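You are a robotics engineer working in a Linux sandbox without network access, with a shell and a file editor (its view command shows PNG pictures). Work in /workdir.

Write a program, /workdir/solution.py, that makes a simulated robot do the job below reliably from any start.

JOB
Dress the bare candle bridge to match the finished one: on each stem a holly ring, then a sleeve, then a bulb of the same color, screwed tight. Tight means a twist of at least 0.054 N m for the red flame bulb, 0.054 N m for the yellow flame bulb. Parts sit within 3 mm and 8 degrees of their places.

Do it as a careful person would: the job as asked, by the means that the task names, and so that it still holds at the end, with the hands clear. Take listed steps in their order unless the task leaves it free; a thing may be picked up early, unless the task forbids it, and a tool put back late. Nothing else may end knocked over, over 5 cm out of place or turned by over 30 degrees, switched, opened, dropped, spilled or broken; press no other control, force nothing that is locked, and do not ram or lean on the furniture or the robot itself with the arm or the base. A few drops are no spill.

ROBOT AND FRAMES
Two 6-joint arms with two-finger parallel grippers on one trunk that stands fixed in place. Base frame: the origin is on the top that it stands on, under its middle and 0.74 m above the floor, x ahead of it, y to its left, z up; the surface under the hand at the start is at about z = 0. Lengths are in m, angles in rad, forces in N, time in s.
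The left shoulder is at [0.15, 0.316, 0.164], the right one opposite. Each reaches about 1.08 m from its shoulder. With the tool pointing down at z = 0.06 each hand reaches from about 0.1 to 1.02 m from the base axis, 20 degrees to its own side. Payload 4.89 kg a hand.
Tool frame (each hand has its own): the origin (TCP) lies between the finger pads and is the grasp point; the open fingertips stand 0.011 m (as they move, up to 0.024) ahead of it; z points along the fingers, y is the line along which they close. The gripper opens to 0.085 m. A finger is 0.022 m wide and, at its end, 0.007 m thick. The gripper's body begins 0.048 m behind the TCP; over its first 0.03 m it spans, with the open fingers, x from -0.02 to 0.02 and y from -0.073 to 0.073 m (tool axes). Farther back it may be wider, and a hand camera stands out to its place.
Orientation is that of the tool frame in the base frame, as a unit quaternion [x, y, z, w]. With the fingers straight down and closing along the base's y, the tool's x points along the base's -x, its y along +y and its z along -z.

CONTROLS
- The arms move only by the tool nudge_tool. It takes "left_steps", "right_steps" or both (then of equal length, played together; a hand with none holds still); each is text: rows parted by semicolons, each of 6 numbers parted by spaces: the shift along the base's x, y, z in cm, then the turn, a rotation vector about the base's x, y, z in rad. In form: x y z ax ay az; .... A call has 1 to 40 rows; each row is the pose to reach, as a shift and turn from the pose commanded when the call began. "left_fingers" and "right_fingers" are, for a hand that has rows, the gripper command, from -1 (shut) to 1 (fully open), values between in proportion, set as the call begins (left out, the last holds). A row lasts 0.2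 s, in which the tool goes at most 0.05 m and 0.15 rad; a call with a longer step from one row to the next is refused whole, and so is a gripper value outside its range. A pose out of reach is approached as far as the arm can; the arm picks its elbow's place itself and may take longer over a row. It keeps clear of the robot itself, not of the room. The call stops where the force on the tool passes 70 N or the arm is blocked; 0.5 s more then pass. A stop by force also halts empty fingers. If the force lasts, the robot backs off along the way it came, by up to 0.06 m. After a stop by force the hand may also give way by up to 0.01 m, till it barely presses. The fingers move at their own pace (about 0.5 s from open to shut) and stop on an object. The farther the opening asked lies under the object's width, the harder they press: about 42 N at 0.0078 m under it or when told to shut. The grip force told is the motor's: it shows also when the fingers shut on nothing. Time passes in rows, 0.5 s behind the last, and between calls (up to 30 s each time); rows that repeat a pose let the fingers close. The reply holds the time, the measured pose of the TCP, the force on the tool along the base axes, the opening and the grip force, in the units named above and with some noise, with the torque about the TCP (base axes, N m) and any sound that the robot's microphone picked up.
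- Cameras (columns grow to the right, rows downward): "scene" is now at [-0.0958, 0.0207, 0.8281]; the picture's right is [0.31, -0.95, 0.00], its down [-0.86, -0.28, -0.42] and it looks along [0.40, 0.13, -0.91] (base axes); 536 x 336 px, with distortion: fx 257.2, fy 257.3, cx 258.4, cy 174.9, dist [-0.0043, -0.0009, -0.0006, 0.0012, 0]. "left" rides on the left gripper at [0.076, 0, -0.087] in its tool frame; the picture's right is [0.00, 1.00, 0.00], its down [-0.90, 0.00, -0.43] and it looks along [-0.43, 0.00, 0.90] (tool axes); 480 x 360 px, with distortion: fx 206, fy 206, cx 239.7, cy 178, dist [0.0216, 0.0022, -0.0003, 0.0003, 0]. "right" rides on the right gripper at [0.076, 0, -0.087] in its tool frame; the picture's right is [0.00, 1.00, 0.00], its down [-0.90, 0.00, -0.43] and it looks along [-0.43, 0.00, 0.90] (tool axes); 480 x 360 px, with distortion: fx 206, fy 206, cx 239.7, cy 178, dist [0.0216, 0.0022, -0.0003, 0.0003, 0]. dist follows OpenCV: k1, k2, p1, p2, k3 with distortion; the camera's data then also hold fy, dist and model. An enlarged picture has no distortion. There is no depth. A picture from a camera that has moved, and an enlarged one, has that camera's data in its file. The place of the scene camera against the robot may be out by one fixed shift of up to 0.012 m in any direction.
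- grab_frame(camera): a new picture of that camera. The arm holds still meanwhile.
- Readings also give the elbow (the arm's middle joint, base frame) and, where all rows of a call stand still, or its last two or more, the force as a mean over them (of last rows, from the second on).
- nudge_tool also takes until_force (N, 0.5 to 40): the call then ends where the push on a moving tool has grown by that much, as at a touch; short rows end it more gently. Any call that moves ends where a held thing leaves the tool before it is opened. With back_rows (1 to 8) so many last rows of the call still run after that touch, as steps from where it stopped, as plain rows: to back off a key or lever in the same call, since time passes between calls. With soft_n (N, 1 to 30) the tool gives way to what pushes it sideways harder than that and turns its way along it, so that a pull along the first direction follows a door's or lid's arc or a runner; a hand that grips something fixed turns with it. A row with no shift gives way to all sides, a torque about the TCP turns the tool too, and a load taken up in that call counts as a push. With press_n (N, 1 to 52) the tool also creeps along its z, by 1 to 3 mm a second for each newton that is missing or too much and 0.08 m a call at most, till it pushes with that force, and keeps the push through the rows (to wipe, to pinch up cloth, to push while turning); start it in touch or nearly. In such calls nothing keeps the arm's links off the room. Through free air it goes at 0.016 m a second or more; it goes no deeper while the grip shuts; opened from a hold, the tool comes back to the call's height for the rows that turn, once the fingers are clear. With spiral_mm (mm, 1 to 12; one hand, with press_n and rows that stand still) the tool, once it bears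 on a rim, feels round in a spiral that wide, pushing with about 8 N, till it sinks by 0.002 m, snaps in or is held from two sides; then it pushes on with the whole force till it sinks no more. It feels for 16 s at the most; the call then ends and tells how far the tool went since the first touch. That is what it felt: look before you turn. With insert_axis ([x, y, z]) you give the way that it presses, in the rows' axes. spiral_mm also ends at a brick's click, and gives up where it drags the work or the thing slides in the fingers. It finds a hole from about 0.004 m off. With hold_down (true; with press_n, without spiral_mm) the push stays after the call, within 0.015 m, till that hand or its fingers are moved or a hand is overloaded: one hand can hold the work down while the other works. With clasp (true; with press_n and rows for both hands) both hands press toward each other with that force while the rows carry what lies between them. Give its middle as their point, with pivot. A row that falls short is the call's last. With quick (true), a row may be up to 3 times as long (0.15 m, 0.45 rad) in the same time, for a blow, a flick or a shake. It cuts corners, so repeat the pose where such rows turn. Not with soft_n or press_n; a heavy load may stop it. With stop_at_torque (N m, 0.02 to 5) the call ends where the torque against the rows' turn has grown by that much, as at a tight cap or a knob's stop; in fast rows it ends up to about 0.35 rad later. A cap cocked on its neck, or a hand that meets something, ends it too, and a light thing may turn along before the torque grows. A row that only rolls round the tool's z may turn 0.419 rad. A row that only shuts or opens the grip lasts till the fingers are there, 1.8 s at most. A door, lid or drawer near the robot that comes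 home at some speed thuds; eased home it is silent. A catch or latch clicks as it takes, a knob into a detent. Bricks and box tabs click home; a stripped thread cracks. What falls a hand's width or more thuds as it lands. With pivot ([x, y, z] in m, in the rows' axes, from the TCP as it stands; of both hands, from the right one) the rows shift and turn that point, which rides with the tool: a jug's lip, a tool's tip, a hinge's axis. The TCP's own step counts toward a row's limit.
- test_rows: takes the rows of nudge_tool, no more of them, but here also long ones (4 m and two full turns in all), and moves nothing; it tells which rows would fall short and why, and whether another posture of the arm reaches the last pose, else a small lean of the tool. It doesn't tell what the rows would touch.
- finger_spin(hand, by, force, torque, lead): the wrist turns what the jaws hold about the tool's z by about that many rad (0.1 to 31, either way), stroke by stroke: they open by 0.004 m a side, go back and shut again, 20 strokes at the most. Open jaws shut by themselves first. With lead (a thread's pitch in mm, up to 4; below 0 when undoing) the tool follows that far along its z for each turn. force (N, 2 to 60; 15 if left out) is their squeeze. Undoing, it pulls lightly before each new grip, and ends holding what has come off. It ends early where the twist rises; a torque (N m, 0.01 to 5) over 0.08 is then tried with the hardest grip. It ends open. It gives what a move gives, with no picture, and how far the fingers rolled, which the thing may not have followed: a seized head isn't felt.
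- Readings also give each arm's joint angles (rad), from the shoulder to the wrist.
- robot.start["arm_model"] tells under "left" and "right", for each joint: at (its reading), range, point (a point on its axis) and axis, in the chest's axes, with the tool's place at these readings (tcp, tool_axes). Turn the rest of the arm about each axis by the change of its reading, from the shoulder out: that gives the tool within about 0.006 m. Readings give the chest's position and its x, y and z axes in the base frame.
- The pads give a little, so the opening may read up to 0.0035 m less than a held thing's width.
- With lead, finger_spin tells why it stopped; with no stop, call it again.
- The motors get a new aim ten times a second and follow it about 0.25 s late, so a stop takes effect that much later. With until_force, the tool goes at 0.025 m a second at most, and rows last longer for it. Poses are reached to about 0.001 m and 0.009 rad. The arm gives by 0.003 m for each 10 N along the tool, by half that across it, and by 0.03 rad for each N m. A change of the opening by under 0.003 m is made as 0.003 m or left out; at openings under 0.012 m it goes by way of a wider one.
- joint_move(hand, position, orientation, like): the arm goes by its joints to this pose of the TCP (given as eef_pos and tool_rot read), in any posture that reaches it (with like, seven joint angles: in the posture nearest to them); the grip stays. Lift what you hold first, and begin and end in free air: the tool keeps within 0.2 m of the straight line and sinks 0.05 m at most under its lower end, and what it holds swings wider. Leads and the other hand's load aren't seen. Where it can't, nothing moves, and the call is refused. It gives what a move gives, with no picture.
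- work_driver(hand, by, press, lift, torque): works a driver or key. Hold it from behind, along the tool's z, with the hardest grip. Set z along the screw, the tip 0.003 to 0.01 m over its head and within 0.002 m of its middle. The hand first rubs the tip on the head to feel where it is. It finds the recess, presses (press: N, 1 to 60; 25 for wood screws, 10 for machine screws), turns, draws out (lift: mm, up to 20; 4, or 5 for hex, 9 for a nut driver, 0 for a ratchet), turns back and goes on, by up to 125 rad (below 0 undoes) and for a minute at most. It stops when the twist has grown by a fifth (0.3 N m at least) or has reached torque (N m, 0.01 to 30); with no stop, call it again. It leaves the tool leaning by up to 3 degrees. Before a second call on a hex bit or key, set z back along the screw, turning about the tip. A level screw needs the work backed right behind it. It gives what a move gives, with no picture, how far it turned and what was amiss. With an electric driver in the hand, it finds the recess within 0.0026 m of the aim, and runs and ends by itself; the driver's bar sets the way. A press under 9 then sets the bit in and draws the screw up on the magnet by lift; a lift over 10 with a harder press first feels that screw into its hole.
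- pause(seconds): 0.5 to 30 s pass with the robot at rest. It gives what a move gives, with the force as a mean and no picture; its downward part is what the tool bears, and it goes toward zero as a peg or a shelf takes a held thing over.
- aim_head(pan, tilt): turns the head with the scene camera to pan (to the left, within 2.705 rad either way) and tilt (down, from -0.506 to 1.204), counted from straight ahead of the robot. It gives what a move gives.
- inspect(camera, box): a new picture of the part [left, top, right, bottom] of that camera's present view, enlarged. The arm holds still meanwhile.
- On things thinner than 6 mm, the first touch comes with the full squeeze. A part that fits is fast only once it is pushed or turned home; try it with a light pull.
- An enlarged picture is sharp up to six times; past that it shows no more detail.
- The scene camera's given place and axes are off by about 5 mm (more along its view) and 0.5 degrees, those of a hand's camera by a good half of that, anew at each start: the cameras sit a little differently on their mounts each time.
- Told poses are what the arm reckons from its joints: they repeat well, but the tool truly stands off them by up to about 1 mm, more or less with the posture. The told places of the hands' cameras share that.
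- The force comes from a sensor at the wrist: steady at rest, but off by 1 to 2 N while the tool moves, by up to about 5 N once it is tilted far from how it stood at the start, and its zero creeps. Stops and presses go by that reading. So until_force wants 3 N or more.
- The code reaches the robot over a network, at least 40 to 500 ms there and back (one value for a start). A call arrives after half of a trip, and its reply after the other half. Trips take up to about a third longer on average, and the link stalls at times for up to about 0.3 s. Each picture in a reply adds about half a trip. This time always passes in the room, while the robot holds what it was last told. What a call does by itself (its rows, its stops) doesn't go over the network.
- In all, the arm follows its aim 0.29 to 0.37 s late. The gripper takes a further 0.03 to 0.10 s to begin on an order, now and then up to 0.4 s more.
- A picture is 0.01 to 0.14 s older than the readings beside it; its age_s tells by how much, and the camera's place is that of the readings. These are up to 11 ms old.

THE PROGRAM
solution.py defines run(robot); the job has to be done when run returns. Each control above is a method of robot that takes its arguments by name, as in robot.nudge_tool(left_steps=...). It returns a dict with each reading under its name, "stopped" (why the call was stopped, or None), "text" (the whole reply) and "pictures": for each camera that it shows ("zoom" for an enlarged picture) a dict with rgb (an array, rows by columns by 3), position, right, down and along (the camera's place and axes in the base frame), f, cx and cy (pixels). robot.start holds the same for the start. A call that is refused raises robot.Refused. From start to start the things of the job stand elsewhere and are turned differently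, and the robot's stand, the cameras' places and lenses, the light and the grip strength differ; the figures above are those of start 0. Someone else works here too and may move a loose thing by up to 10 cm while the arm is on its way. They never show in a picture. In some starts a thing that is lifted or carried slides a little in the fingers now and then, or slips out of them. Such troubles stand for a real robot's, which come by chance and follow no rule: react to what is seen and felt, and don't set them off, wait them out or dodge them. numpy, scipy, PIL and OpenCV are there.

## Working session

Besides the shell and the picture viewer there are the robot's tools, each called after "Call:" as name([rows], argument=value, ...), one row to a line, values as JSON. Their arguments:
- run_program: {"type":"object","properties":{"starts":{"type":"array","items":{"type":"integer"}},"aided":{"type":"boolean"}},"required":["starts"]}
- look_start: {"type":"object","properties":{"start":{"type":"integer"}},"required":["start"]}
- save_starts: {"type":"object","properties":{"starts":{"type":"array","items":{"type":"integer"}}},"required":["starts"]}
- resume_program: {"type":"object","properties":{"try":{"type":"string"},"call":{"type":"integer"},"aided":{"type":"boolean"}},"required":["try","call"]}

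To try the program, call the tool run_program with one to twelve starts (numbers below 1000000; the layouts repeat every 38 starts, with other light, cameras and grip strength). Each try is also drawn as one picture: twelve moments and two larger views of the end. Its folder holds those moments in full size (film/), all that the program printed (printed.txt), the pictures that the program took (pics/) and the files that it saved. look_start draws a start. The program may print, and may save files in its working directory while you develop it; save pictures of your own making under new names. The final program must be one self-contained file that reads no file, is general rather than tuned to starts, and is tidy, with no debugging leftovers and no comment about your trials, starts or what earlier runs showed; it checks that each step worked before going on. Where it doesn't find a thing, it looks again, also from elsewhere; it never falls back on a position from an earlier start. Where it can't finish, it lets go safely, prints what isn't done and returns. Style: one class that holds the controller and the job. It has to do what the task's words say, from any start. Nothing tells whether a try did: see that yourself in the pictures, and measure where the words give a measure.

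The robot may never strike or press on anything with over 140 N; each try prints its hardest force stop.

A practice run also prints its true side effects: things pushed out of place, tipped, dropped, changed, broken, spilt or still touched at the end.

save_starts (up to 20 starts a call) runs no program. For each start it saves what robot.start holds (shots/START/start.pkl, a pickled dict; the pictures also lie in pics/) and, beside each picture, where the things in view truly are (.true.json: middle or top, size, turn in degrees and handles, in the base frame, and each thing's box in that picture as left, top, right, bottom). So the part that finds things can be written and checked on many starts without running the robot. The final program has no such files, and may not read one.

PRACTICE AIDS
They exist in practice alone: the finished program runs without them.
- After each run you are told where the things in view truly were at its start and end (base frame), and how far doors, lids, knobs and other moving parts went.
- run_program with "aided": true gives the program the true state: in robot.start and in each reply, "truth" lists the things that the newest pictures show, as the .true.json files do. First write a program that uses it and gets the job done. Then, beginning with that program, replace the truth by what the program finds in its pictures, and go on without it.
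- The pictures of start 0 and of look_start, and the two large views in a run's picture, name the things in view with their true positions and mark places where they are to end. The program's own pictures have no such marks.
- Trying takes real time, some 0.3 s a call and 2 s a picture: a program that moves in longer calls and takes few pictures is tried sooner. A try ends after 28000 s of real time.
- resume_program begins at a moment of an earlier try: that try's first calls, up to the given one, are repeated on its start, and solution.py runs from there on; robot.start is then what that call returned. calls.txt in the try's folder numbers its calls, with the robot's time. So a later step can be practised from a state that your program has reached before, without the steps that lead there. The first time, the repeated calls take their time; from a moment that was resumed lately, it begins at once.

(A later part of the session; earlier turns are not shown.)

```bash
cd /workdir && ls -la src dev && cat dev/mk.sh
```

```text
dev:
total 10508
drwxr-xr-x 2 agent agent    4096 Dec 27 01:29 .
drwxr-xr-x 8 agent agent    4096 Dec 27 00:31 ..
-rw-r--r-- 1 agent agent     538 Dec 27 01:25 ds.py
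-rw-r--r-- 1 agent agent    1712 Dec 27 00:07 e1.py
-rw-r--r-- 1 agent agent     988 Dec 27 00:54 e10.py
-rw-r--r-- 1 agent agent    3504 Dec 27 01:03 e11.py
-rw-r--r-- 1 agent agent    2812 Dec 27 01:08 e12.py
-rw-r--r-- 1 agent agent    2488 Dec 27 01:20 e13.py
-rw-r--r-- 1 agent agent    2386 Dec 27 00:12 e2.py
-rw-r--r-- 1 agent agent    1176 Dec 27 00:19 e3.py
-rw-r--r-- 1 agent agent    1169 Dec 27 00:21 e4.py
-rw-r--r-- 1 agent agent    1409 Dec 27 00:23 e5.py
-rw-r--r-- 1 agent agent    1870 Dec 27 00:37 e6.py
-rw-r--r-- 1 agent agent     706 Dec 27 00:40 e7.py
-rw-r--r-- 1 agent agent     326 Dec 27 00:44 e8.py
-rw-r--r-- 1 agent agent    1219 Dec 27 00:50 e9.py
-rw-r--r-- 1 agent agent    2119 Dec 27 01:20 fake.py
-rw-r--r-- 1 agent agent    4208 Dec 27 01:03 h0.py
-rw-r--r-- 1 agent agent    1705 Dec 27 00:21 k0.py
-rw-r--r-- 1 agent agent     653 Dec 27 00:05 lay.py
-rw-r--r-- 1 agent agent   43945 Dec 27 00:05 lay.txt
-rw-r--r-- 1 agent agent    1524 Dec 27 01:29 ld.py
-rw-r--r-- 1 agent agent    1674 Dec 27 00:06 lib.py
-rw-r--r-- 1 agent agent 3696385 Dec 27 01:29 m.png
-rw-r--r-- 1 agent agent 3187261 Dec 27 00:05 m1.png
-rw-r--r-- 1 agent agent 3657925 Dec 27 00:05 m2.png
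-rw-r--r-- 1 agent agent    2070 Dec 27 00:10 meas.py
-rw-r--r-- 1 agent agent     101 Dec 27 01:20 mk.sh
-rw-r--r-- 1 agent agent     408 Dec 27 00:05 mont.py
-rw-r--r-- 1 agent agent    1208 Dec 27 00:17 t1.py
-rw-r--r-- 1 agent agent    2006 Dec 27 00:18 t2.py
-rw-r--r-- 1 agent agent    2364 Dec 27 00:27 t3.py
-rw-r--r-- 1 agent agent    1053 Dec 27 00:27 t4.py
-rw-r--r-- 1 agent agent    1465 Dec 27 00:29 t5.py
-rw-r--r-- 1 agent agent    1767 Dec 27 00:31 t6.py
-rw-r--r-- 1 agent agent    1018 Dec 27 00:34 t7.py
-rw-r--r-- 1 agent agent    1034 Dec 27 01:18 t8.py
-rw-r--r-- 1 agent agent    2089 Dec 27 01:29 t9.py
-rw-r--r-- 1 agent agent     578 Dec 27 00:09 tile.py
-rw-r--r-- 1 agent agent     762 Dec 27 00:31 truth.py
-rw-r--r-- 1 agent agent    5968 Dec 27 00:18 v0.py
-rw-r--r-- 1 agent agent    1752 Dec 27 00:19 x0.py

src:
total 56
drwxr-xr-x 2 agent agent  4096 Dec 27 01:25 .
drwxr-xr-x 8 agent agent  4096 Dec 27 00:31 ..
-rw-r--r-- 1 agent agent  5381 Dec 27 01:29 p1_shapes.py
-rw-r--r-- 1 agent agent 11547 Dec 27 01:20 p2_arm.py
-rw-r--r-- 1 agent agent  4629 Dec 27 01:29 p3_view.py
-rw-r--r-- 1 agent agent  8172 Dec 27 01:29 p4_find.py
-rw-r--r-- 1 agent agent  4641 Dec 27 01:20 p5_motion.py
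-rw-r--r-- 1 agent agent  2760 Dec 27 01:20 p6_look.py
cat src/p1_shapes.py src/p2_arm.py src/p3_view.py src/p5_motion.py src/p6_look.py "$@" > solution.py
```

```bash
cd /workdir && cat src/p1_shapes.py src/p2_arm.py
```

```text
"""Dress the bare candle bridge to match the finished one: rings, then sleeves, then bulbs."""
from types import SimpleNamespace as Rec

import cv2
import numpy as np
from scipy.optimize import least_squares
from scipy.spatial.transform import Rotation

# ---------------------------------------------------------------- shapes of the things (m)

UP = np.array([0.0, 0.0, 1.0])
BRIDGE_SIZE = (0.25, 0.072, 0.024)
STEP_SIZE = (0.08, 0.072, 0.045)
BOARD_SIZE = (0.16, 0.054, 0.02)
STEM_OFFSETS = (-0.085, 0.0, 0.085)
STEM_FEET = (0.024, 0.045, 0.024)
STEM_TOPS = (0.096, 0.142, 0.096)
STEM_RADIUS = 0.0084
SOCKET_EDGES = ((0.0069, 1), (0.0079, 0))
RING_RADIUS, RING_HEIGHT = 0.025, 0.012
BERRY_CIRCLE, BERRY_HEIGHT = 0.018, 0.013
SLEEVE_RADIUS, SLEEVE_BORE = 0.0116, 0.0088
SHORT, TALL = 0.06, 0.085
BULB_RADIUS, BULB_LENGTH, BULB_WAIST, THREAD_LENGTH = 0.011, 0.057, 0.029, 0.012
# Profiles are (height from the lower end, radius).
GLASS = ((0.012, 0.0072), (0.0235, 0.011), (0.034, 0.011), (0.046, 0.0073), (0.057, 0.002))
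THREAD = ((0.0, 0.0042), (0.002, 0.0057), (0.012, 0.0057))


def unit(v):
    return v / (np.linalg.norm(v, axis=-1, keepdims=True) + 1e-12)


def dot(a, b):
    return np.sum(a * b, axis=-1)


def level(angle):
    """The horizontal unit vector(s) at this heading."""
    return np.stack([np.cos(angle), np.sin(angle), np.zeros_like(angle)], -1)


def heading(v):
    return float(np.arctan2(v[1], v[0]))


def turn(vector):
    return Rotation.from_rotvec(vector).as_matrix()


def turn_between(a, b):
    """The smallest rotation that takes the unit vector a to b."""
    axis = np.cross(a, b)
    return turn(unit(axis) * np.arctan2(np.linalg.norm(axis), a @ b))


def tool_down(yaw, lean=0.0):
    """Tool axes with the camera behind the heading yaw and the fingers leaning toward it."""
    return turn(yaw * UP) @ turn([0, -lean, 0]) @ np.diag([-1.0, 1.0, -1.0])


def part(kind, foot, axis=UP, **more):
    """A ring, sleeve or bulb: foot is the middle of its lower end, axis points to its top."""
    length = {"ring": RING_HEIGHT, "sleeve": TALL, "bulb": BULB_LENGTH}[kind]
    fields = {"length": length, "colour": None, "measured": False, **more}
    return Rec(kind=kind, foot=np.array(foot, float), axis=np.array(axis, float), **fields)


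def fixture(kind, centre, yaw, **more):
    """A board, or the bare or the finished bridge; centre is on the table."""
    return Rec(kind=kind, foot=np.array([centre[0], centre[1], 0.0]), yaw=yaw, **more)


def middle(thing):
    return thing.foot + thing.axis * thing.length / 2 if hasattr(thing, "axis") else thing.foot


def is_lying(thing):
    return abs(thing.axis[2]) < 0.7


def stem_top(bridge, index):
    return bridge.foot + STEM_OFFSETS[index] * level(bridge.yaw) + STEM_TOPS[index] * UP


def cross_axes(axis):
    """A frame whose third column is the given axis."""
    first = unit(np.cross([0, 1.0, 0] if abs(axis[1]) < 0.9 else [1.0, 0, 0], axis))
    return np.column_stack([first, np.cross(axis, first), axis])


def balls(centres, radius):
    centres = np.atleast_2d(centres)
    return np.column_stack([centres, np.broadcast_to(radius, len(centres))])


def rod_balls(start, end, radius, spacing=0.008):
    count = int(np.linalg.norm(np.subtract(end, start)) / spacing) + 2
    return balls(np.linspace(start, end, count), radius)


def slab_balls(thing, size, radius=0.005):
    """Balls that cover the top of a box standing on the table."""
    spans = [np.linspace(-1, 1, int(s / 0.011) + 1) * (s / 2 - 0.003) for s in size[:2]]
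    along, across = (g.reshape(-1, 1) for g in np.meshgrid(*spans))
    top = thing.foot + (size[2] - 0.003) * UP
    return balls(top + along * level(thing.yaw) + across * level(thing.yaw + np.pi / 2), radius)


def thing_balls(thing):
    """A thing as rows of (x, y, z, radius), for clearance checks."""
    if thing.kind == "ring":
        circle = 0.018 * level(np.arange(14) * 2 * np.pi / 14) @ cross_axes(thing.axis).T
        return balls(middle(thing) + circle, 0.0075)
    if thing.kind == "sleeve":
        ends = [thing.foot + s * thing.axis for s in (0.008, thing.length - 0.008)]
        return rod_balls(*ends, 0.0125)
    if thing.kind == "bulb":
        heights = np.array([0.005, 0.014, 0.024, 0.034, 0.044, 0.052])[:, None]
        return balls(thing.foot + heights * thing.axis, [0.006, 0.008, 0.011, 0.011, 0.008, 0.005])
    if thing.kind == "board":
        pegs = [thing.foot + s * level(thing.yaw) + 0.019 * UP for s in (-0.053, 0, 0.053)]
        return np.vstack([slab_balls(thing, BOARD_SIZE), balls(pegs, 0.008)])
    radius, extra = (0.0125, 0.036) if thing.kind == "finished" else (STEM_RADIUS + 0.0005, -0.006)
    tops = [stem_top(thing, i) + extra * UP for i in range(3)]
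    stems = [rod_balls([*top[:2], foot], top, radius) for top, foot in zip(tops, STEM_FEET)]
    return np.vstack([slab_balls(thing, BRIDGE_SIZE), slab_balls(thing, STEP_SIZE), *stems])


def outline_balls(thing):
    """A thing as balls that also cover its sides, for what it hides in a picture."""
    cloud = thing_balls(thing)
    low = cloud[cloud[:, 2] < 0.05]
    return np.vstack([cloud] + [low * [1, 1, share, 1] for share in (0.15, 0.55)])


def moved(thing, shift, axes):
    """A copy of a part, turned by axes and then shifted."""
    return Rec(**{**vars(thing), "foot": shift + axes @ thing.foot, "axis": axes @ thing.axis})


# ---------------------------------------------------------------- the arms

HANDS = ("left", "right")
SIDE = {"left": 1.0, "right": -1.0}
SHOULDER = {"left": np.array([0.06, 0.42, 0.164]), "right": np.array([0.06, -0.42, 0.164])}
UPPER_ARM, FOREARM, WRIST_OFFSET, WRIST_LINK, TOOL_LENGTH = 0.425, 0.392, 0.134, 0.1, 0.242
JOINT_LOW = np.array([-2.9, -1.55, 0.3, -1.05, 0.4, -2.9])
JOINT_HIGH = np.array([2.9, 1.85, 2.82, 4.6, 2.74, 2.9])
JOINT_WEIGHTS = np.array([1.0, 1.0, 1.0, 0.6, 0.6, 0.4])
ROUTE_SPREAD = np.array([0.3, 0.3, 0.4, 0.4, 0.2, 0.3])
PARKED = np.array([-2.8, -0.2, 0.75, 0.55, np.pi / 2, 0.0])
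ROW_SHIFT, ROW_TURN, ROW_JOINT = 0.047, 0.143, 0.2
YAWS = np.arange(24) * np.pi / 12
FULL_GAP = 0.085
CAMERA_PLACE = np.array([0.0763, 0.0, -0.0864])
CAMERA_AXES = np.array([[0, 1, 0], [-0.9028, 0, -0.43], [-0.43, 0, 0.9028]])
TRUNK = np.vstack([
    rod_balls([0, 0, 0.1], [-0.14, 0, 0.8], 0.024, 0.02),
    balls([-0.11, 0, 0.85], 0.1),
    balls(0.034 * level(np.arange(12) * np.pi / 6) + 0.03 * UP, 0.02),
    balls([0, 0, 0.06], 0.04),
    rod_balls([-0.11, 0.015, 0.094], [0.065, 0.015, 0.094], 0.014, 0.014),
    rod_balls([-0.11, -0.015, 0.094], [0.065, -0.015, 0.094], 0.014, 0.014),
])


def arm_plane(hand, first_joint):
    """The direction in which an arm points, and the one toward its shoulder's side."""
    angle = -SIDE[hand] * first_joint
    return level(angle), SIDE[hand] * level(angle - np.pi / 2)


def inverse_kinematics(hand, place, axes):
    """Joint angles (nan where out of reach) for one tool pose or for an array of them."""
    side, z = SIDE[hand], axes[..., 2]
    wrist = place - TOOL_LENGTH * z - SHOULDER[hand]
    with np.errstate(invalid="ignore"):
        q1 = (-side * np.arctan2(wrist[..., 1], wrist[..., 0])
              - np.arcsin(WRIST_OFFSET / np.hypot(wrist[..., 0], wrist[..., 1])))
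        ahead, across = arm_plane(hand, q1)
        link = side * unit(np.cross(across, z))
        wrist = wrist - WRIST_LINK * link
        out, up = dot(wrist, ahead), wrist[..., 2]
        q3 = np.arccos((out**2 + up**2 - UPPER_ARM**2 - FOREARM**2) / (2 * UPPER_ARM * FOREARM))
        q2 = np.arctan2(out, up) - np.arctan2(FOREARM * np.sin(q3), UPPER_ARM + FOREARM * np.cos(q3))
        q4 = q2 + q3 + np.pi / 2 - np.arctan2(dot(link, ahead), link[..., 2])
        q4 = (q4 + 1.335) % (2 * np.pi) - 1.335
        q5 = np.arccos(np.clip(dot(across, z), -1, 1))
        q6 = -side * np.arctan2(dot(np.cross(-link, axes[..., 0]), z), dot(-link, axes[..., 0]))
    return np.stack([q1, q2, q3, q4, q5, q6], -1)


def forward_kinematics(hand, q):
    """The tool's pose, and the links as capsules (start, end, radius) from the base outward."""
    side, base = SIDE[hand], SHOULDER[hand]
    ahead, across = arm_plane(hand, q[..., 0])

    def pitched(angle):
        return np.sin(angle)[..., None] * ahead + np.cos(angle)[..., None] * UP

    elbow = base + UPPER_ARM * pitched(q[..., 1])
    forearm_end = elbow + FOREARM * pitched(q[..., 1] + q[..., 2])
    link = pitched(q[..., 1] + q[..., 2] - q[..., 3] + np.pi / 2)
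    wrist = forearm_end + WRIST_OFFSET * across + WRIST_LINK * link
    z = np.cos(q[..., 4:5]) * across + side * np.sin(q[..., 4:5]) * np.cross(link, across)
    x = -np.cos(q[..., 5:6]) * link + side * np.sin(q[..., 5:6]) * np.cross(z, link)
    column = base + 0 * across
    links = [
        (column - 0.14 * UP, column + 0.02 * UP, 0.06),
        (column + 0.038 * across, column + 0.158 * across, 0.06),
        (column + 0.138 * across, elbow + 0.138 * across, 0.05),
        (elbow + 0.027 * across, elbow + 0.147 * across, 0.055),
        (elbow + 0.007 * across, forearm_end + 0.007 * across, 0.04),
        (forearm_end - 0.013 * across, forearm_end + 0.127 * across, 0.042),
        (wrist - 0.12 * link, wrist, 0.042),
        (wrist - 0.02 * z, wrist + 0.09 * z, 0.042),
    ]
    return Rec(place=wrist + TOOL_LENGTH * z, axes=np.stack([x, np.cross(z, x), z], -1), links=links)


def fingertip(gap):
    """How far the fingertips stand ahead of the TCP at this opening."""
    return 0.024 - 0.0572 * (1 - np.sqrt(1 - ((gap / 2 - 0.005) / 0.0572) ** 2))


def gripper_boxes(gap):
    """The gripper as boxes in the tool frame: their middles and half sizes."""
    tip, half, width = fingertip(gap), gap / 2, 0.064 + 0.009 * gap / FULL_GAP
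    spans = [((-0.02, 0.02), (-width, width), (-0.1, -0.046)),
             ((-0.038, 0.038), (-0.042, 0.042), (-0.145, -0.078)),
             ((0.062, 0.1), (-0.015, 0.015), (-0.12, -0.079)),
             ((0.036, 0.07), (-0.006, 0.006), (-0.125, -0.098)),
             ((-0.056, -0.036), (-0.016, 0.016), (-0.13, -0.082))]
    for s in (1, -1):
        spans += [((-0.011, 0.011), (s * half, s * (half + 0.008)), (tip - 0.012, tip)),
                  ((-0.011, 0.011), (s * half, s * (half + 0.014)), (tip - 0.038, tip - 0.012)),
                  ((-0.018, 0.018), (s * half, s * (half + 0.032)), (tip - 0.07, tip - 0.038))]
    spans = np.array(spans)
    return spans.mean(-1), np.abs(np.diff(spans)[..., 0]) / 2


def arm_balls(hand, q):
    """A whole arm with its open gripper as balls."""
    arm = forward_kinematics(hand, q)
    hand_balls = balls([[0, 0, -0.09], [0, 0.04, -0.03], [0, -0.04, -0.03], [0.06, 0, -0.1]], 0.05)
    hand_balls[:, :3] = arm.place + hand_balls[:, :3] @ arm.axes.T
    return np.vstack([hand_balls] + [rod_balls(*link, spacing=0.04) for link in arm.links])


def links_to_balls(links, cloud):
    """For each pose, the least distance from the capsules to balls (shared or one set per pose)."""
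    least = np.inf
    for start, end, radius in links:
        span, offset = (end - start)[:, None], cloud[..., :3] - start[:, None]
        t = np.clip(dot(offset, span) / dot(span, span), 0, 1)[..., None]
        distance = np.linalg.norm(offset - t * span, axis=-1) - cloud[..., 3] - radius
        least = np.minimum(least, distance.min(-1))
    return least


def hand_to_balls(arm, gap, cloud, load=None):
    """For each pose, the least distance (up to 0.06) from the gripper and its load to balls."""
    local = (cloud[..., :3] - arm.place[:, None]) @ arm.axes
    radii = np.broadcast_to(cloud[..., 3], local.shape[:2])
    near = np.linalg.norm(local - [0, 0, -0.04], axis=-1) < radii + 0.18
    pose, local, radii = np.nonzero(near)[0], local[near][:, None], radii[near]
    middles, halves = gripper_boxes(gap)
    distance = np.linalg.norm(np.maximum(np.abs(local - middles) - halves, 0), axis=-1).min(-1)
    if load is not None:
        to_load = np.linalg.norm(local - load[:, :3], axis=-1) - load[:, 3]
        distance = np.minimum(distance, to_load.min(-1))
    least = np.full(len(arm.place), 0.06)
    np.minimum.at(least, pose, distance - radii)
    return least


def clearance(hand, q, gap, scene, load=None):
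    """For each row of joint angles, the room to the robot itself, to things and to the table.

    scene holds the things and the other arm as balls, and the x of the wall; load is a held thing
    as balls in the tool frame. The margins that the robot keeps from itself are taken off.
    """
    room = np.full((len(q), 3), -1.0)
    valid = np.all((q >= JOINT_LOW) & (q <= JOINT_HIGH), axis=-1)
    if not valid.any():
        return room
    arm = forward_kinematics(hand, q[valid])
    t = np.linspace(0, 1, 9)[:, None]
    inner = np.concatenate([
        np.concatenate([a[:, None] + t * (b - a)[:, None], np.full((len(a), 9, 1), r)], -1)
        for a, b, r in arm.links[:3]], 1)
    middles, halves = gripper_boxes(gap)
    centres = arm.place[:, None] + middles @ arm.axes.transpose(0, 2, 1)
    extents = halves @ np.abs(arm.axes).transpose(0, 2, 1)
    wrist_ends = np.stack([end for link in arm.links[4:] for end in link[:2]], 1)
    outward = dot(arm.links[7][0] - SHOULDER[hand], arm_plane(hand, q[valid, 0])[0])
    to_robot = [
        links_to_balls(arm.links[5:], inner) - 0.034,
        hand_to_balls(arm, gap, inner, load) - 0.028,
        links_to_balls(arm.links[1:], scene.other_arm) - 0.045,
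        hand_to_balls(arm, gap, scene.other_arm, load) - 0.04,
        links_to_balls(arm.links[1:], TRUNK) - 0.004,
        hand_to_balls(arm, gap, TRUNK, load) - 0.002,
        scene.wall - (centres + extents)[..., 0].max(-1),
        scene.wall - wrist_ends[..., 0].max(-1) - 0.045,
        outward - 0.08,
    ]
    to_things = [
        links_to_balls(arm.links[1:2] + arm.links[4:], scene.things[::2]) - 0.012,
        hand_to_balls(arm, gap, scene.things, load),
    ]
    lowest = (centres - extents)[..., 2]
    to_table = [lowest.min(-1), lowest[:, :5].min(-1) - 0.005, wrist_ends[..., 2].min(-1) - 0.06]
    if load is not None:
        heights = arm.place[:, None, 2] + arm.axes[:, 2] @ load[:, :3].T
        to_table.append((heights - load[:, 3]).min(-1))
    room[valid] = np.column_stack([np.min(r, axis=0) for r in (to_robot, to_things, to_table)])
    return room


def joint_path(hand, corners, step=1.0):
    """Joint angles along straight joint moves, spaced by step times the length of a fast row."""
    fine = np.vstack([np.linspace(a, b, 40, endpoint=False) for a, b in zip(corners, corners[1:])]
                     + [corners[-1]])
    arm = forward_kinematics(hand, fine)
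    turns = Rotation.from_matrix(arm.axes[1:] @ arm.axes[:-1].transpose(0, 2, 1)).magnitude()
    lengths = np.max([np.linalg.norm(np.diff(arm.place, axis=0), axis=1) / ROW_SHIFT,
                      turns / ROW_TURN, np.abs(np.diff(fine, axis=0)).max(1) / ROW_JOINT], axis=0)
    done = np.concatenate([[0], np.cumsum(lengths + 1e-9)])
    marks = eased(done[-1] / step) * done[-1]
    return np.column_stack([np.interp(marks, done, q) for q in fine.T])


def eased(length):
    """Fractions of a way of this many full steps, with shorter steps at both ends."""
    index = np.arange(int(np.ceil(length + 1.0)))
    steps = np.minimum(1.0, 0.5 * (1 + np.minimum(index, index[::-1])))
    return np.cumsum(steps) / steps.sum()


def straight_path(start, end, shift=ROW_SHIFT):
    """Places and axes along the straight way between two poses."""
    spin = Rotation.from_matrix(end[1] @ start[1].T).as_rotvec()
    length = max(np.linalg.norm(end[0] - start[0]) / shift, np.linalg.norm(spin) / ROW_TURN)
    t = eased(length)[:, None]
    return start[0] + t * (end[0] - start[0]), turn(t * spin) @ start[1]


def find_route(hand, start, goal, room):
    """Corners of a short joint path on which room stays positive, or None."""

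    def is_free(a, b):
        path = joint_path(hand, [a, b], 0.4)
        return room(path[2::5]).min(initial=1) > 0 and room(path).min() > 0

    if is_free(start, goal):
        return [start, goal]
    random = np.random.default_rng(0)
    trees = ([[start]], [[goal]])
    for spread in (0.5, 1.0, 1.5, 2.5):
        share = np.clip(random.uniform(-0.3, 1.3, (200, 1)), 0, 1)
        stops = start + share * (goal - start) + spread * random.normal(size=(200, 6)) * ROUTE_SPREAD
        stops = stops[room(stops) > 0.004]
        detours = sum(np.linalg.norm((stops - q) * JOINT_WEIGHTS, axis=1) for q in (start, goal))
        for stop in stops[np.argsort(detours)[:25]]:
            found = []
            for tree in trees:
                near = sorted(tree[1:], key=lambda way: np.abs(way[-1] - stop).max())[:2]
                found.append(next((w for w in tree[:1] + near if is_free(w[-1], stop)), None))
                if found[-1]:
                    tree.append(found[-1] + [stop])
            if all(found):
                return found[0] + [stop] + found[1][::-1]
    return None
```

```bash
cd /workdir && cat src/p3_view.py src/p4_find.py
```

```text
# ---------------------------------------------------------------- pictures


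def make_view(picture, mount=np.zeros(6)):
    """A picture with its camera; mount corrects the camera's told place and axes."""
    told = Rotation.from_matrix([picture["right"], picture["down"], picture["along"]]).as_matrix()
    tool_axes = told.T @ CAMERA_AXES
    return Rec(
        rgb=picture["rgb"], f=picture["f"], centre=np.array([picture["cx"], picture["cy"]]),
        place=picture["position"] + told.T @ mount[:3], axes=turn(mount[3:]) @ told,
        tool_place=picture["position"] - tool_axes @ CAMERA_PLACE, tool_axes=tool_axes)


def project(view, points):
    local = (points - view.place) @ view.axes.T
    return view.centre + view.f * local[..., :2] / np.maximum(local[..., 2:], 1e-3)


def on_plane(view, pixels, height):
    """Where the rays through these pixels meet a level plane."""
    flat = (np.asarray(pixels) - view.centre) / view.f
    rays = np.concatenate([flat, np.ones_like(flat[..., :1])], -1) @ view.axes
    return view.place + rays * (height - view.place[2]) / np.minimum(rays[..., 2:], -0.05)


def sample(image, pixels, border=cv2.BORDER_REPLICATE):
    flat = pixels.reshape(-1, 2).astype(np.float32)
    maps = np.pad(flat, ((0, -len(flat) % 512), (0, 0))).reshape(-1, 512, 2)
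    values = cv2.remap(image, maps, None, cv2.INTER_LINEAR, borderMode=border)
    return values.reshape((-1,) + image.shape[2:])[:len(flat)].reshape(pixels.shape[:-1] + image.shape[2:])


def covered(view, cloud, margin=0.0):
    """Which pixels these balls cover."""
    mask = np.zeros(view.rgb.shape[:2], np.uint8)
    offsets = cloud[:, :3] - view.place
    depths, distances = offsets @ view.axes[2], np.linalg.norm(offsets, axis=1)
    radii = view.f * (cloud[:, 3] + margin) * np.sqrt(distances / np.maximum(depths, 1e-3) ** 3)
    shown = depths > 0.45 * distances
    for (column, row), radius in zip(project(view, cloud[shown, :3]), radii[shown]):
        cv2.circle(mask, (int(column), int(row)), int(radius) + 1, 1, -1)
    return mask > 0


def covered_by_fingers(view, gap):
    mask = np.zeros(view.rgb.shape[:2], np.uint8)
    corners = np.array(np.meshgrid([-1, 1], [-1, 1], [-1, 1])).reshape(3, -1).T
    for centre, half in list(zip(*gripper_boxes(gap)))[5:]:
        points = view.tool_place + (centre + corners * (half + 0.002)) @ view.tool_axes.T
        cv2.fillConvexPoly(mask, cv2.convexHull(project(view, points).astype(np.int32)), 1)
    return mask > 0


def log_colours(view, blur=0.7):
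    """Per pixel: the logarithms of red over green, of blue over green, and of green."""
    logs = np.log(cv2.GaussianBlur(view.rgb.astype(np.float32), (0, 0), blur) + 8)
    return np.dstack([logs[..., 0] - logs[..., 1], logs[..., 2] - logs[..., 1], logs[..., 1]])


def band(values, low, high, soft):
    """1 between low and high, falling to 0 over about soft at either side."""
    return np.clip(np.minimum(values - low, high - values) / soft + 0.5, 0, 1)


def tints(view):
    """How much redder, bluer and lighter each pixel is than the pale green table round it."""
    maps = log_colours(view)
    small = maps[::4, ::4]
    green = (small[..., 0] < 0.04) & (small[..., 1] < -0.03) & (small[..., 1] > -0.6)
    green &= small[..., 2] > np.percentile(small[..., 2], 80) - 0.9
    table = np.median(small[green] if green.any() else small.reshape(-1, 3), axis=0)
    for tolerance in ([0.06, 0.2, 0.7], [0.03, 0.07, 0.35]):
        weight = np.all(np.abs(small - table) < tolerance, axis=-1).astype(np.float32)
        total = cv2.GaussianBlur(weight, (0, 0), 9)[..., None] + 0.01
        table = (cv2.GaussianBlur(small * weight[..., None], (0, 0), 9) + 0.01 * table) / total
    return (maps - cv2.resize(table, maps.shape[1::-1])).transpose(2, 0, 1)


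def add_layers(view, hidden=False):
    """Gives the view one map for each material, and the pixels that can be trusted."""
    red, blue, light = tints(view)
    wood = band(red, 0.17, 0.48, 0.04) * band(blue, -0.48, -0.06, 0.06)
    lacquer = band(red, 0.45, 9, 0.15) * band(blue, -0.35, 9, 0.15)
    gold = band(red, 0.1, 9, 0.05) * band(blue, -9, -0.45, 0.15)
    view.layers = {
        "ground": np.maximum(band(red, -0.06, 0.06, 0.03) * band(blue, -0.14, 0.14, 0.05), wood),
        "cream": band(red, 0.05, 0.2, 0.03) * band(blue, -0.22, 0.22, 0.05) * (1 - wood),
        "holly": band(red, -9, -0.07, 0.06) * band(light, -9, -0.2, 0.1),
        "wood": wood, "lacquer": lacquer, "gold": gold, "light": light,
        "glass": np.minimum(lacquer + gold, 1),
    }
    view.shown = np.ones_like(red) * ~np.asarray(hidden)
    return view


# ---------------------------------------------------------------- finding things in wide pictures

TABLE_LOW, TABLE_HIGH = np.array([-0.12, -0.6]), np.array([0.72, 0.6])


def circle(radius, height, count=12):
    return radius * level(np.arange(count) * 2 * np.pi / count) + height * UP


def rectangle(half_length, half_width, height):
    along = np.linspace(-1, 1, max(4, int(half_length / 0.012))) * (half_length - 0.003)
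    points = [(x, s * half_width) for s in (1, -1) for x in along]
    points += [(s * half_length, y * half_width) for s in (1, -1) for y in (-0.5, 0, 0.5)]
    return np.column_stack([points, np.full(len(points), height)])


def placed(points, poses):
    """Points of a model at each of the poses (x, y, yaw)."""
    along, across = (level(poses[:, 2:3] + angle) for angle in (0, np.pi / 2))
    feet = (poses * [1, 1, 0])[:, None]
    return feet + points[:, :1] * along + points[:, 1:2] * across + points[:, 2:] * UP


def evidence(views, layer, points):
    """The mean of a layer over each row of points; it fades where few of them are in sight."""
    total = 0
    for view in views:
        image = np.dstack([view.layers[layer] * view.shown, view.shown]).astype(np.float32)
        total = total + sample(image, project(view, points), cv2.BORDER_CONSTANT)
    value, seen = np.moveaxis(total / np.maximum(total[..., 1:], 1), -1, 0).mean(-1)
    return value / np.maximum(seen, 0.75)


def contrast(views, layer, inside, outside):
    """A score for poses: the layer fills the inside, and the table lies round it."""
    def score(poses):
        near, far = placed(inside, poses), placed(outside, poses)
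        ground = np.minimum(1, evidence(views, "ground", far) / 0.35)
        return (evidence(views, layer, near) - evidence(views, layer, far)) * ground
    return score


def seeds(views, layer, points, spacing, yaws=(0.0,)):
    """Poses on a grid over the table at which these points show much of the layer."""
    x, y = np.mgrid[TABLE_LOW[0]:TABLE_HIGH[0]:spacing, TABLE_LOW[1]:TABLE_HIGH[1]:spacing]
    grid = np.column_stack([x.ravel(), y.ravel(), np.zeros(x.size)])
    grid = grid[evidence(views, layer, placed(points, grid)) > 0.45]
    return (grid[:, None] + np.outer(yaws, UP)).reshape(-1, 3)


def best_poses(score, poses, steps, least, apart):
    """The local bests of a score, refined from these poses, as (score, pose)."""
    found = []
    values = score(poses) if len(poses) else np.zeros(0)
    neighbours = np.array(np.meshgrid(*[[0, -1, 1]] * 3)).reshape(3, -1).T * steps
    while values.max(initial=0) > 0.7 * least:
        pose = poses[values.argmax()]
        values[np.linalg.norm((poses - pose)[:, :2], axis=1) < apart] = 0
        for scale in (1, 0.5, 0.5, 0.25, 0.25):
            trials = score(pose + scale * neighbours)
            pose = pose + scale * neighbours[trials.argmax()]
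        if trials.max() > least:
            found.append((float(trials.max()), pose))
    return found


def distinct(things, apart):
    """Of things that lie close together, only the one with the best score."""
    kept = []
    for thing in sorted(things, key=lambda t: -t.score):
        if all(np.linalg.norm((middle(thing) - middle(k))[:2]) > apart for k in kept):
            kept.append(thing)
    return kept


def find_fixtures(views):
    """Bridges and boards; a bridge with holly round its stems is taken for the finished one."""
    found = []
    for kind, layer, size, height in (("bare", "lacquer", BRIDGE_SIZE, 0.014),
                                      ("board", "wood", BOARD_SIZE, 0.008)):
        inside, outside = (
            np.vstack([rectangle(size[0] / 2 + d, size[1] / 2 + d, height) for d in offsets])
            for offsets in ((-0.002, -0.007), (0.005, 0.012)))
        poses = seeds(views, layer, circle(0.55 * size[1], height, 8) * [0.8, 0.8, 1], 0.012, YAWS[:12])
        score = contrast(views, layer, inside, outside)
        for value, pose in best_poses(score, poses, [0.006, 0.006, 0.1], 0.55, 0.05):
            thing = fixture(kind, pose[:2], pose[2], score=value)
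            rings = np.vstack([circle(0.02, z + 0.01) + [x, 0, 0] for x, z in zip(STEM_OFFSETS, STEM_FEET)])
            if kind == "bare" and evidence(views, "holly", placed(rings, pose[None]))[0] > 0.1:
                thing.kind = "finished"
            found.append(thing)
    return distinct(found, 0.05)


def find_rings(view):
    inside = np.vstack([circle(radius, 0.01) for radius in (0.012, 0.021)])
    outside = np.vstack([circle(0.031, 0.006, 16), circle(0.002, 0.008, 4)])
    score = contrast([view], "holly", inside, outside)
    poses = seeds([view], "holly", inside[::3], 0.007)
    return [part("ring", [*pose[:2], 0], score=value)
            for value, pose in best_poses(score, poses, [0.004, 0.004, 0], 0.45, 0.03)]


def find_bulbs(view):
    along = np.linspace(0.003, 0.051, 9)
    radius = np.interp(along, *np.transpose(THREAD[:2] + GLASS[1:]))
    inside, outside = (
        np.array([(x - BULB_LENGTH / 2, s * r, BULB_RADIUS) for s in (1, -1) for x, r in zip(along, radii)])
        for radii in (radius - 0.0025, radius + 0.004))
    outside = np.vstack([outside, [(s * 0.034, y, BULB_RADIUS) for s in (1, -1) for y in (-0.003, 0, 0.003)]])
    poses = seeds([view], "glass", circle(0.004, BULB_RADIUS, 4), 0.005, YAWS)
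    found = []
    for value, pose in best_poses(contrast([view], "glass", inside, outside), poses, [0.003, 0.003, 0.13], 0.6, 0.02):
        glass = placed(inside[np.abs(inside[:, 0]) < 0.012], pose[None])
        red = evidence([view], "lacquer", glass)[0] > evidence([view], "gold", glass)[0]
        foot = [*pose[:2], BULB_RADIUS] - BULB_LENGTH / 2 * level(pose[2])
        found.append(part("bulb", foot, level(pose[2]), colour="red" if red else "yellow", score=value))
    return found


def find_standing_sleeves(view):
    """Cream columns with a dark hole on top."""
    found = []
    for length in (SHORT, TALL):
        heights = np.linspace(0.006, length - 0.004, 6)
        rim, hole = circle(0.0102, length), circle(0.0045, length, 6)
        inside = np.vstack([[(0, y, z) for y in (-0.007, 0.007) for z in heights], rim])
        outside = np.array([(0, y, z) for y in (-0.018, 0.018) for z in heights] + [
            (s * 0.018, y, z) for s, z in ((1, length), (-1, 0)) for y in (-0.005, 0, 0.005)])
        column = contrast([view], "cream", inside, outside)

        def score(poses):
            away = poses[:, :2] - view.place[:2]
            poses = np.column_stack([poses[:, :2], np.arctan2(away[:, 1], away[:, 0])])
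            depth = evidence([view], "light", placed(rim, poses)) - evidence([view], "light", placed(hole, poses))
            return np.minimum(column(poses), 0.4 + depth) * np.clip(depth / 0.2, 0, 1) + 0.1 * np.tanh(depth)

        poses = seeds([view], "cream", inside[::3], 0.004)
        found += [part("sleeve", [*pose[:2], 0], length=length, score=value)
                  for value, pose in best_poses(score, poses, [0.002, 0.002, 0], 0.6, 0.02)]
    return distinct(found, 0.03)


def find_lying_sleeves(view):
    found = []
    poses = seeds([view], "cream", circle(0.008, SLEEVE_RADIUS, 6), 0.006, YAWS[:12])
    for length in (SHORT, TALL):
        inside, outside = (rectangle(length / 2 + d, SLEEVE_RADIUS + d, SLEEVE_RADIUS) for d in (-0.004, 0.006))
        score = contrast([view], "cream", inside, outside)
        for value, pose in best_poses(score, poses, [0.003, 0.003, 0.13], 0.65, 0.025):
            foot = [*pose[:2], SLEEVE_RADIUS] - length / 2 * level(pose[2])
            found.append(part("sleeve", foot, level(pose[2]), length=length, score=value))
    return distinct(found, 0.022)


def find_parts(view):
    """All loose parts in one view; each gets a score that favours a view from straight above."""
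    found = find_rings(view) + find_bulbs(view) + find_standing_sleeves(view)
    rest = Rec(**vars(view))
    if found:
        rest.shown = view.shown * ~covered(view, np.vstack([thing_balls(t) for t in found]), 0.002)
    found += find_lying_sleeves(rest)
    for thing in found:
        thing.score *= unit(view.place - middle(thing))[2]
    return found
```

```bash
cd /workdir && cat src/p5_motion.py src/p6_look.py
```

```text
# ---------------------------------------------------------------- the controller and the job


class Failed(Exception):
    """A step did not work out."""


class BridgeDresser:
    """Finds the things, and fits rings, sleeves and bulbs to the bare bridge."""

    def __init__(self, robot):
        self.robot = robot
        self.reading = dict(robot.start)
        self.things = []
        self.wall = 0.6
        self.safe_height = 0.21
        self.load = {hand: None for hand in HANDS}
        self.opening = {hand: FULL_GAP for hand in HANDS}
        self.mount = {camera: np.zeros(6) for camera in HANDS + ("scene",)}

    # ------------------------------------------------------------ moving

    def call(self, control, **arguments):
        try:
            reply = getattr(self.robot, control)(**arguments)
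        except self.robot.Refused as reason:
            raise Failed(f"{control} was refused: {reason}") from reason
        self.reading.update(reply)
        return reply

    def pose(self, hand):
        axes = Rotation.from_quat(self.reading[f"{hand}_tool_rot"]).as_matrix()
        return np.array(self.reading[f"{hand}_eef_pos"]), axes

    def joints(self, hand):
        return np.delete(self.reading[f"{hand}_joint angles"], 2)

    def gap(self, hand):
        return self.reading[f"{hand}_finger_gap"]

    def force(self, hand):
        return np.array(self.reading[f"{hand}_wrist_force"])

    def scene(self, hand, without=()):
        other = HANDS[1 - HANDS.index(hand)]
        clouds = [thing_balls(t) for t in self.things if not any(t is w for w in without)]
        cloud = np.vstack(clouds + [balls([0, 0, 0.0], 0.01)])
        return Rec(things=cloud, other_arm=arm_balls(other, self.joints(other)), wall=self.wall)

    def rows(self, hand, places, axes):
        place, now = self.pose(hand)
        steps = np.hstack([100 * (places - place), Rotation.from_matrix(axes @ now.T).as_rotvec()])
        return "; ".join(" ".join(f"{value:.4f}" for value in row) for row in steps)

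    def follow(self, hand, places, axes, opening=None, **options):
        """Plays poses as rows; returns why the call was stopped, if it was."""
        if opening is not None:
            self.opening[hand] = opening
            options[f"{hand}_fingers"] = float(np.clip(2 * opening / FULL_GAP - 1, -1, 1))
        for part_of_way in np.array_split(np.arange(len(places)), (len(places) + 39) // 40):
            options[f"{hand}_steps"] = self.rows(hand, places[part_of_way], axes[part_of_way])
            reply = self.call("nudge_tool", **options)
            if reply["stopped"]:
                return reply["stopped"]
            if "out of reach" in reply["text"]:
                raise Failed("a pose was out of reach")
        return None

    def slide(self, hand, place, axes=None, shift=ROW_SHIFT, rest=1, **options):
        """Moves the tool along a straight line and rests there for some rows."""
        start = self.pose(hand)
        places, frames = straight_path(start, (place, start[1] if axes is None else axes), shift)
        index = np.minimum(np.arange(len(places) + rest), len(places) - 1)
        return self.follow(hand, places[index], frames[index], **options)

    def stay(self, hand, rows=2, **options):
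        place, axes = self.pose(hand)
        return self.follow(hand, np.array([place] * rows), np.array([axes] * rows), **options)

    def room(self, hand, q, gap=None, without=()):
        load = thing_balls(self.load[hand]) if self.load[hand] else None
        return clearance(hand, q, gap or self.gap(hand), self.scene(hand, without), load)

    def travel(self, hand, goal, opening=None):
        """Takes the arm over and round all known things to these joint angles."""
        start, scene = np.clip(self.joints(hand), JOINT_LOW, JOINT_HIGH), self.scene(hand)
        load = thing_balls(self.load[hand]) if self.load[hand] else None
        gap = max(self.gap(hand), opening or 0)
        ends = clearance(hand, np.array([start, goal]), gap, scene, load)
        wanted = np.minimum([0, 0.015, self.safe_height], ends.min(0) - [0.002, 0.002, 0.01])
        route = ends[1].min() > -0.005 and find_route(
            hand, start, goal, lambda q: (clearance(hand, q, gap, scene, load) - wanted).min(-1))
        if not route:
            raise Failed(f"no free way was found for the {hand} arm")
        path = joint_path(hand, route)
        arm = forward_kinematics(hand, np.vstack([path, path[-1]]))
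        stopped = self.follow(hand, arm.place, arm.axes, opening)
        if stopped:
            raise Failed(f"the {hand} arm was stopped on its way: {stopped}")

    # ------------------------------------------------------------ looking

    def picture(self, hand, box):
        reply = self.call("inspect", camera=hand, box=[int(round(edge)) for edge in box])
        return make_view(reply["pictures"]["zoom"], self.mount[hand])

    def zoom(self, hand, point, reach):
        """An enlarged picture that shows at least reach (m) round the point."""
        place, axes = self.pose(hand)
        wide = self.robot.start["pictures"][hand]
        camera = Rec(place=place + axes @ CAMERA_PLACE, axes=CAMERA_AXES @ axes.T,
                     f=wide["f"], centre=np.array([wide["cx"], wide["cy"]]))
        size = np.array(wide["rgb"].shape[1::-1])
        share = 2 * reach * camera.f / ((point - camera.place) @ camera.axes[2]) / size[1]
        half = np.clip(share, 1 / 6, 1) * size / 2
        centre = np.clip(project(camera, point), half, size - half)
        return self.picture(hand, [*(centre - half), *(centre + half)])

    def ranked(self, hand, places, axes, gap=None, without=(), lifts=(0.0,), penalty=0.0, need=0.0):
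        """Indices of the tool poses that have room at all these lifts, the best first."""
        q = inverse_kinematics(hand, places + lifts[0] * UP, axes)
        cost = np.nan_to_num(np.abs(q - self.joints(hand)) @ JOINT_WEIGHTS) * 0.1 + penalty
        room = np.full(len(places), 0.012)
        for lift in lifts:
            left = np.nonzero(room > need)[0]
            q = inverse_kinematics(hand, places[left] + lift * UP, axes[left])
            now = self.room(hand, q, gap, without) + [0.002, 0, 0.012]
            room[left] = np.minimum(room[left], now.min(-1))
        return [i for i in np.argsort(cost - 150 * room) if room[i] > need]

    def go_to_any(self, hand, places, axes, opening=None):
        """Travels to the first of these poses to which there is a way; returns its index."""
        for i in range(min(len(places), 4)):
            try:
                self.travel(hand, inverse_kinematics(hand, places[i], axes[i]), opening)
                return i
            except Failed as failure:
                print(failure)
        raise Failed(f"the {hand} arm does not get there")

    def look_from_above(self, hand, point, distance, yaws=YAWS):
        """Brings the camera over a point, which then lies in the picture's free part."""
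        options = [(y, lean) for lean in (0.0, -0.25, 0.25, -0.5, 0.5) for y in yaws]
        axes = np.array([tool_down(yaw, lean - 0.14) for yaw, lean in options])
        places = point - axes @ (CAMERA_PLACE + distance * np.array([-np.sin(0.14), 0, np.cos(0.14)]))
        best = self.ranked(hand, places, axes, penalty=4 * np.abs(options)[:, 1], need=0.004)
        self.go_to_any(hand, places[best], axes[best])
```

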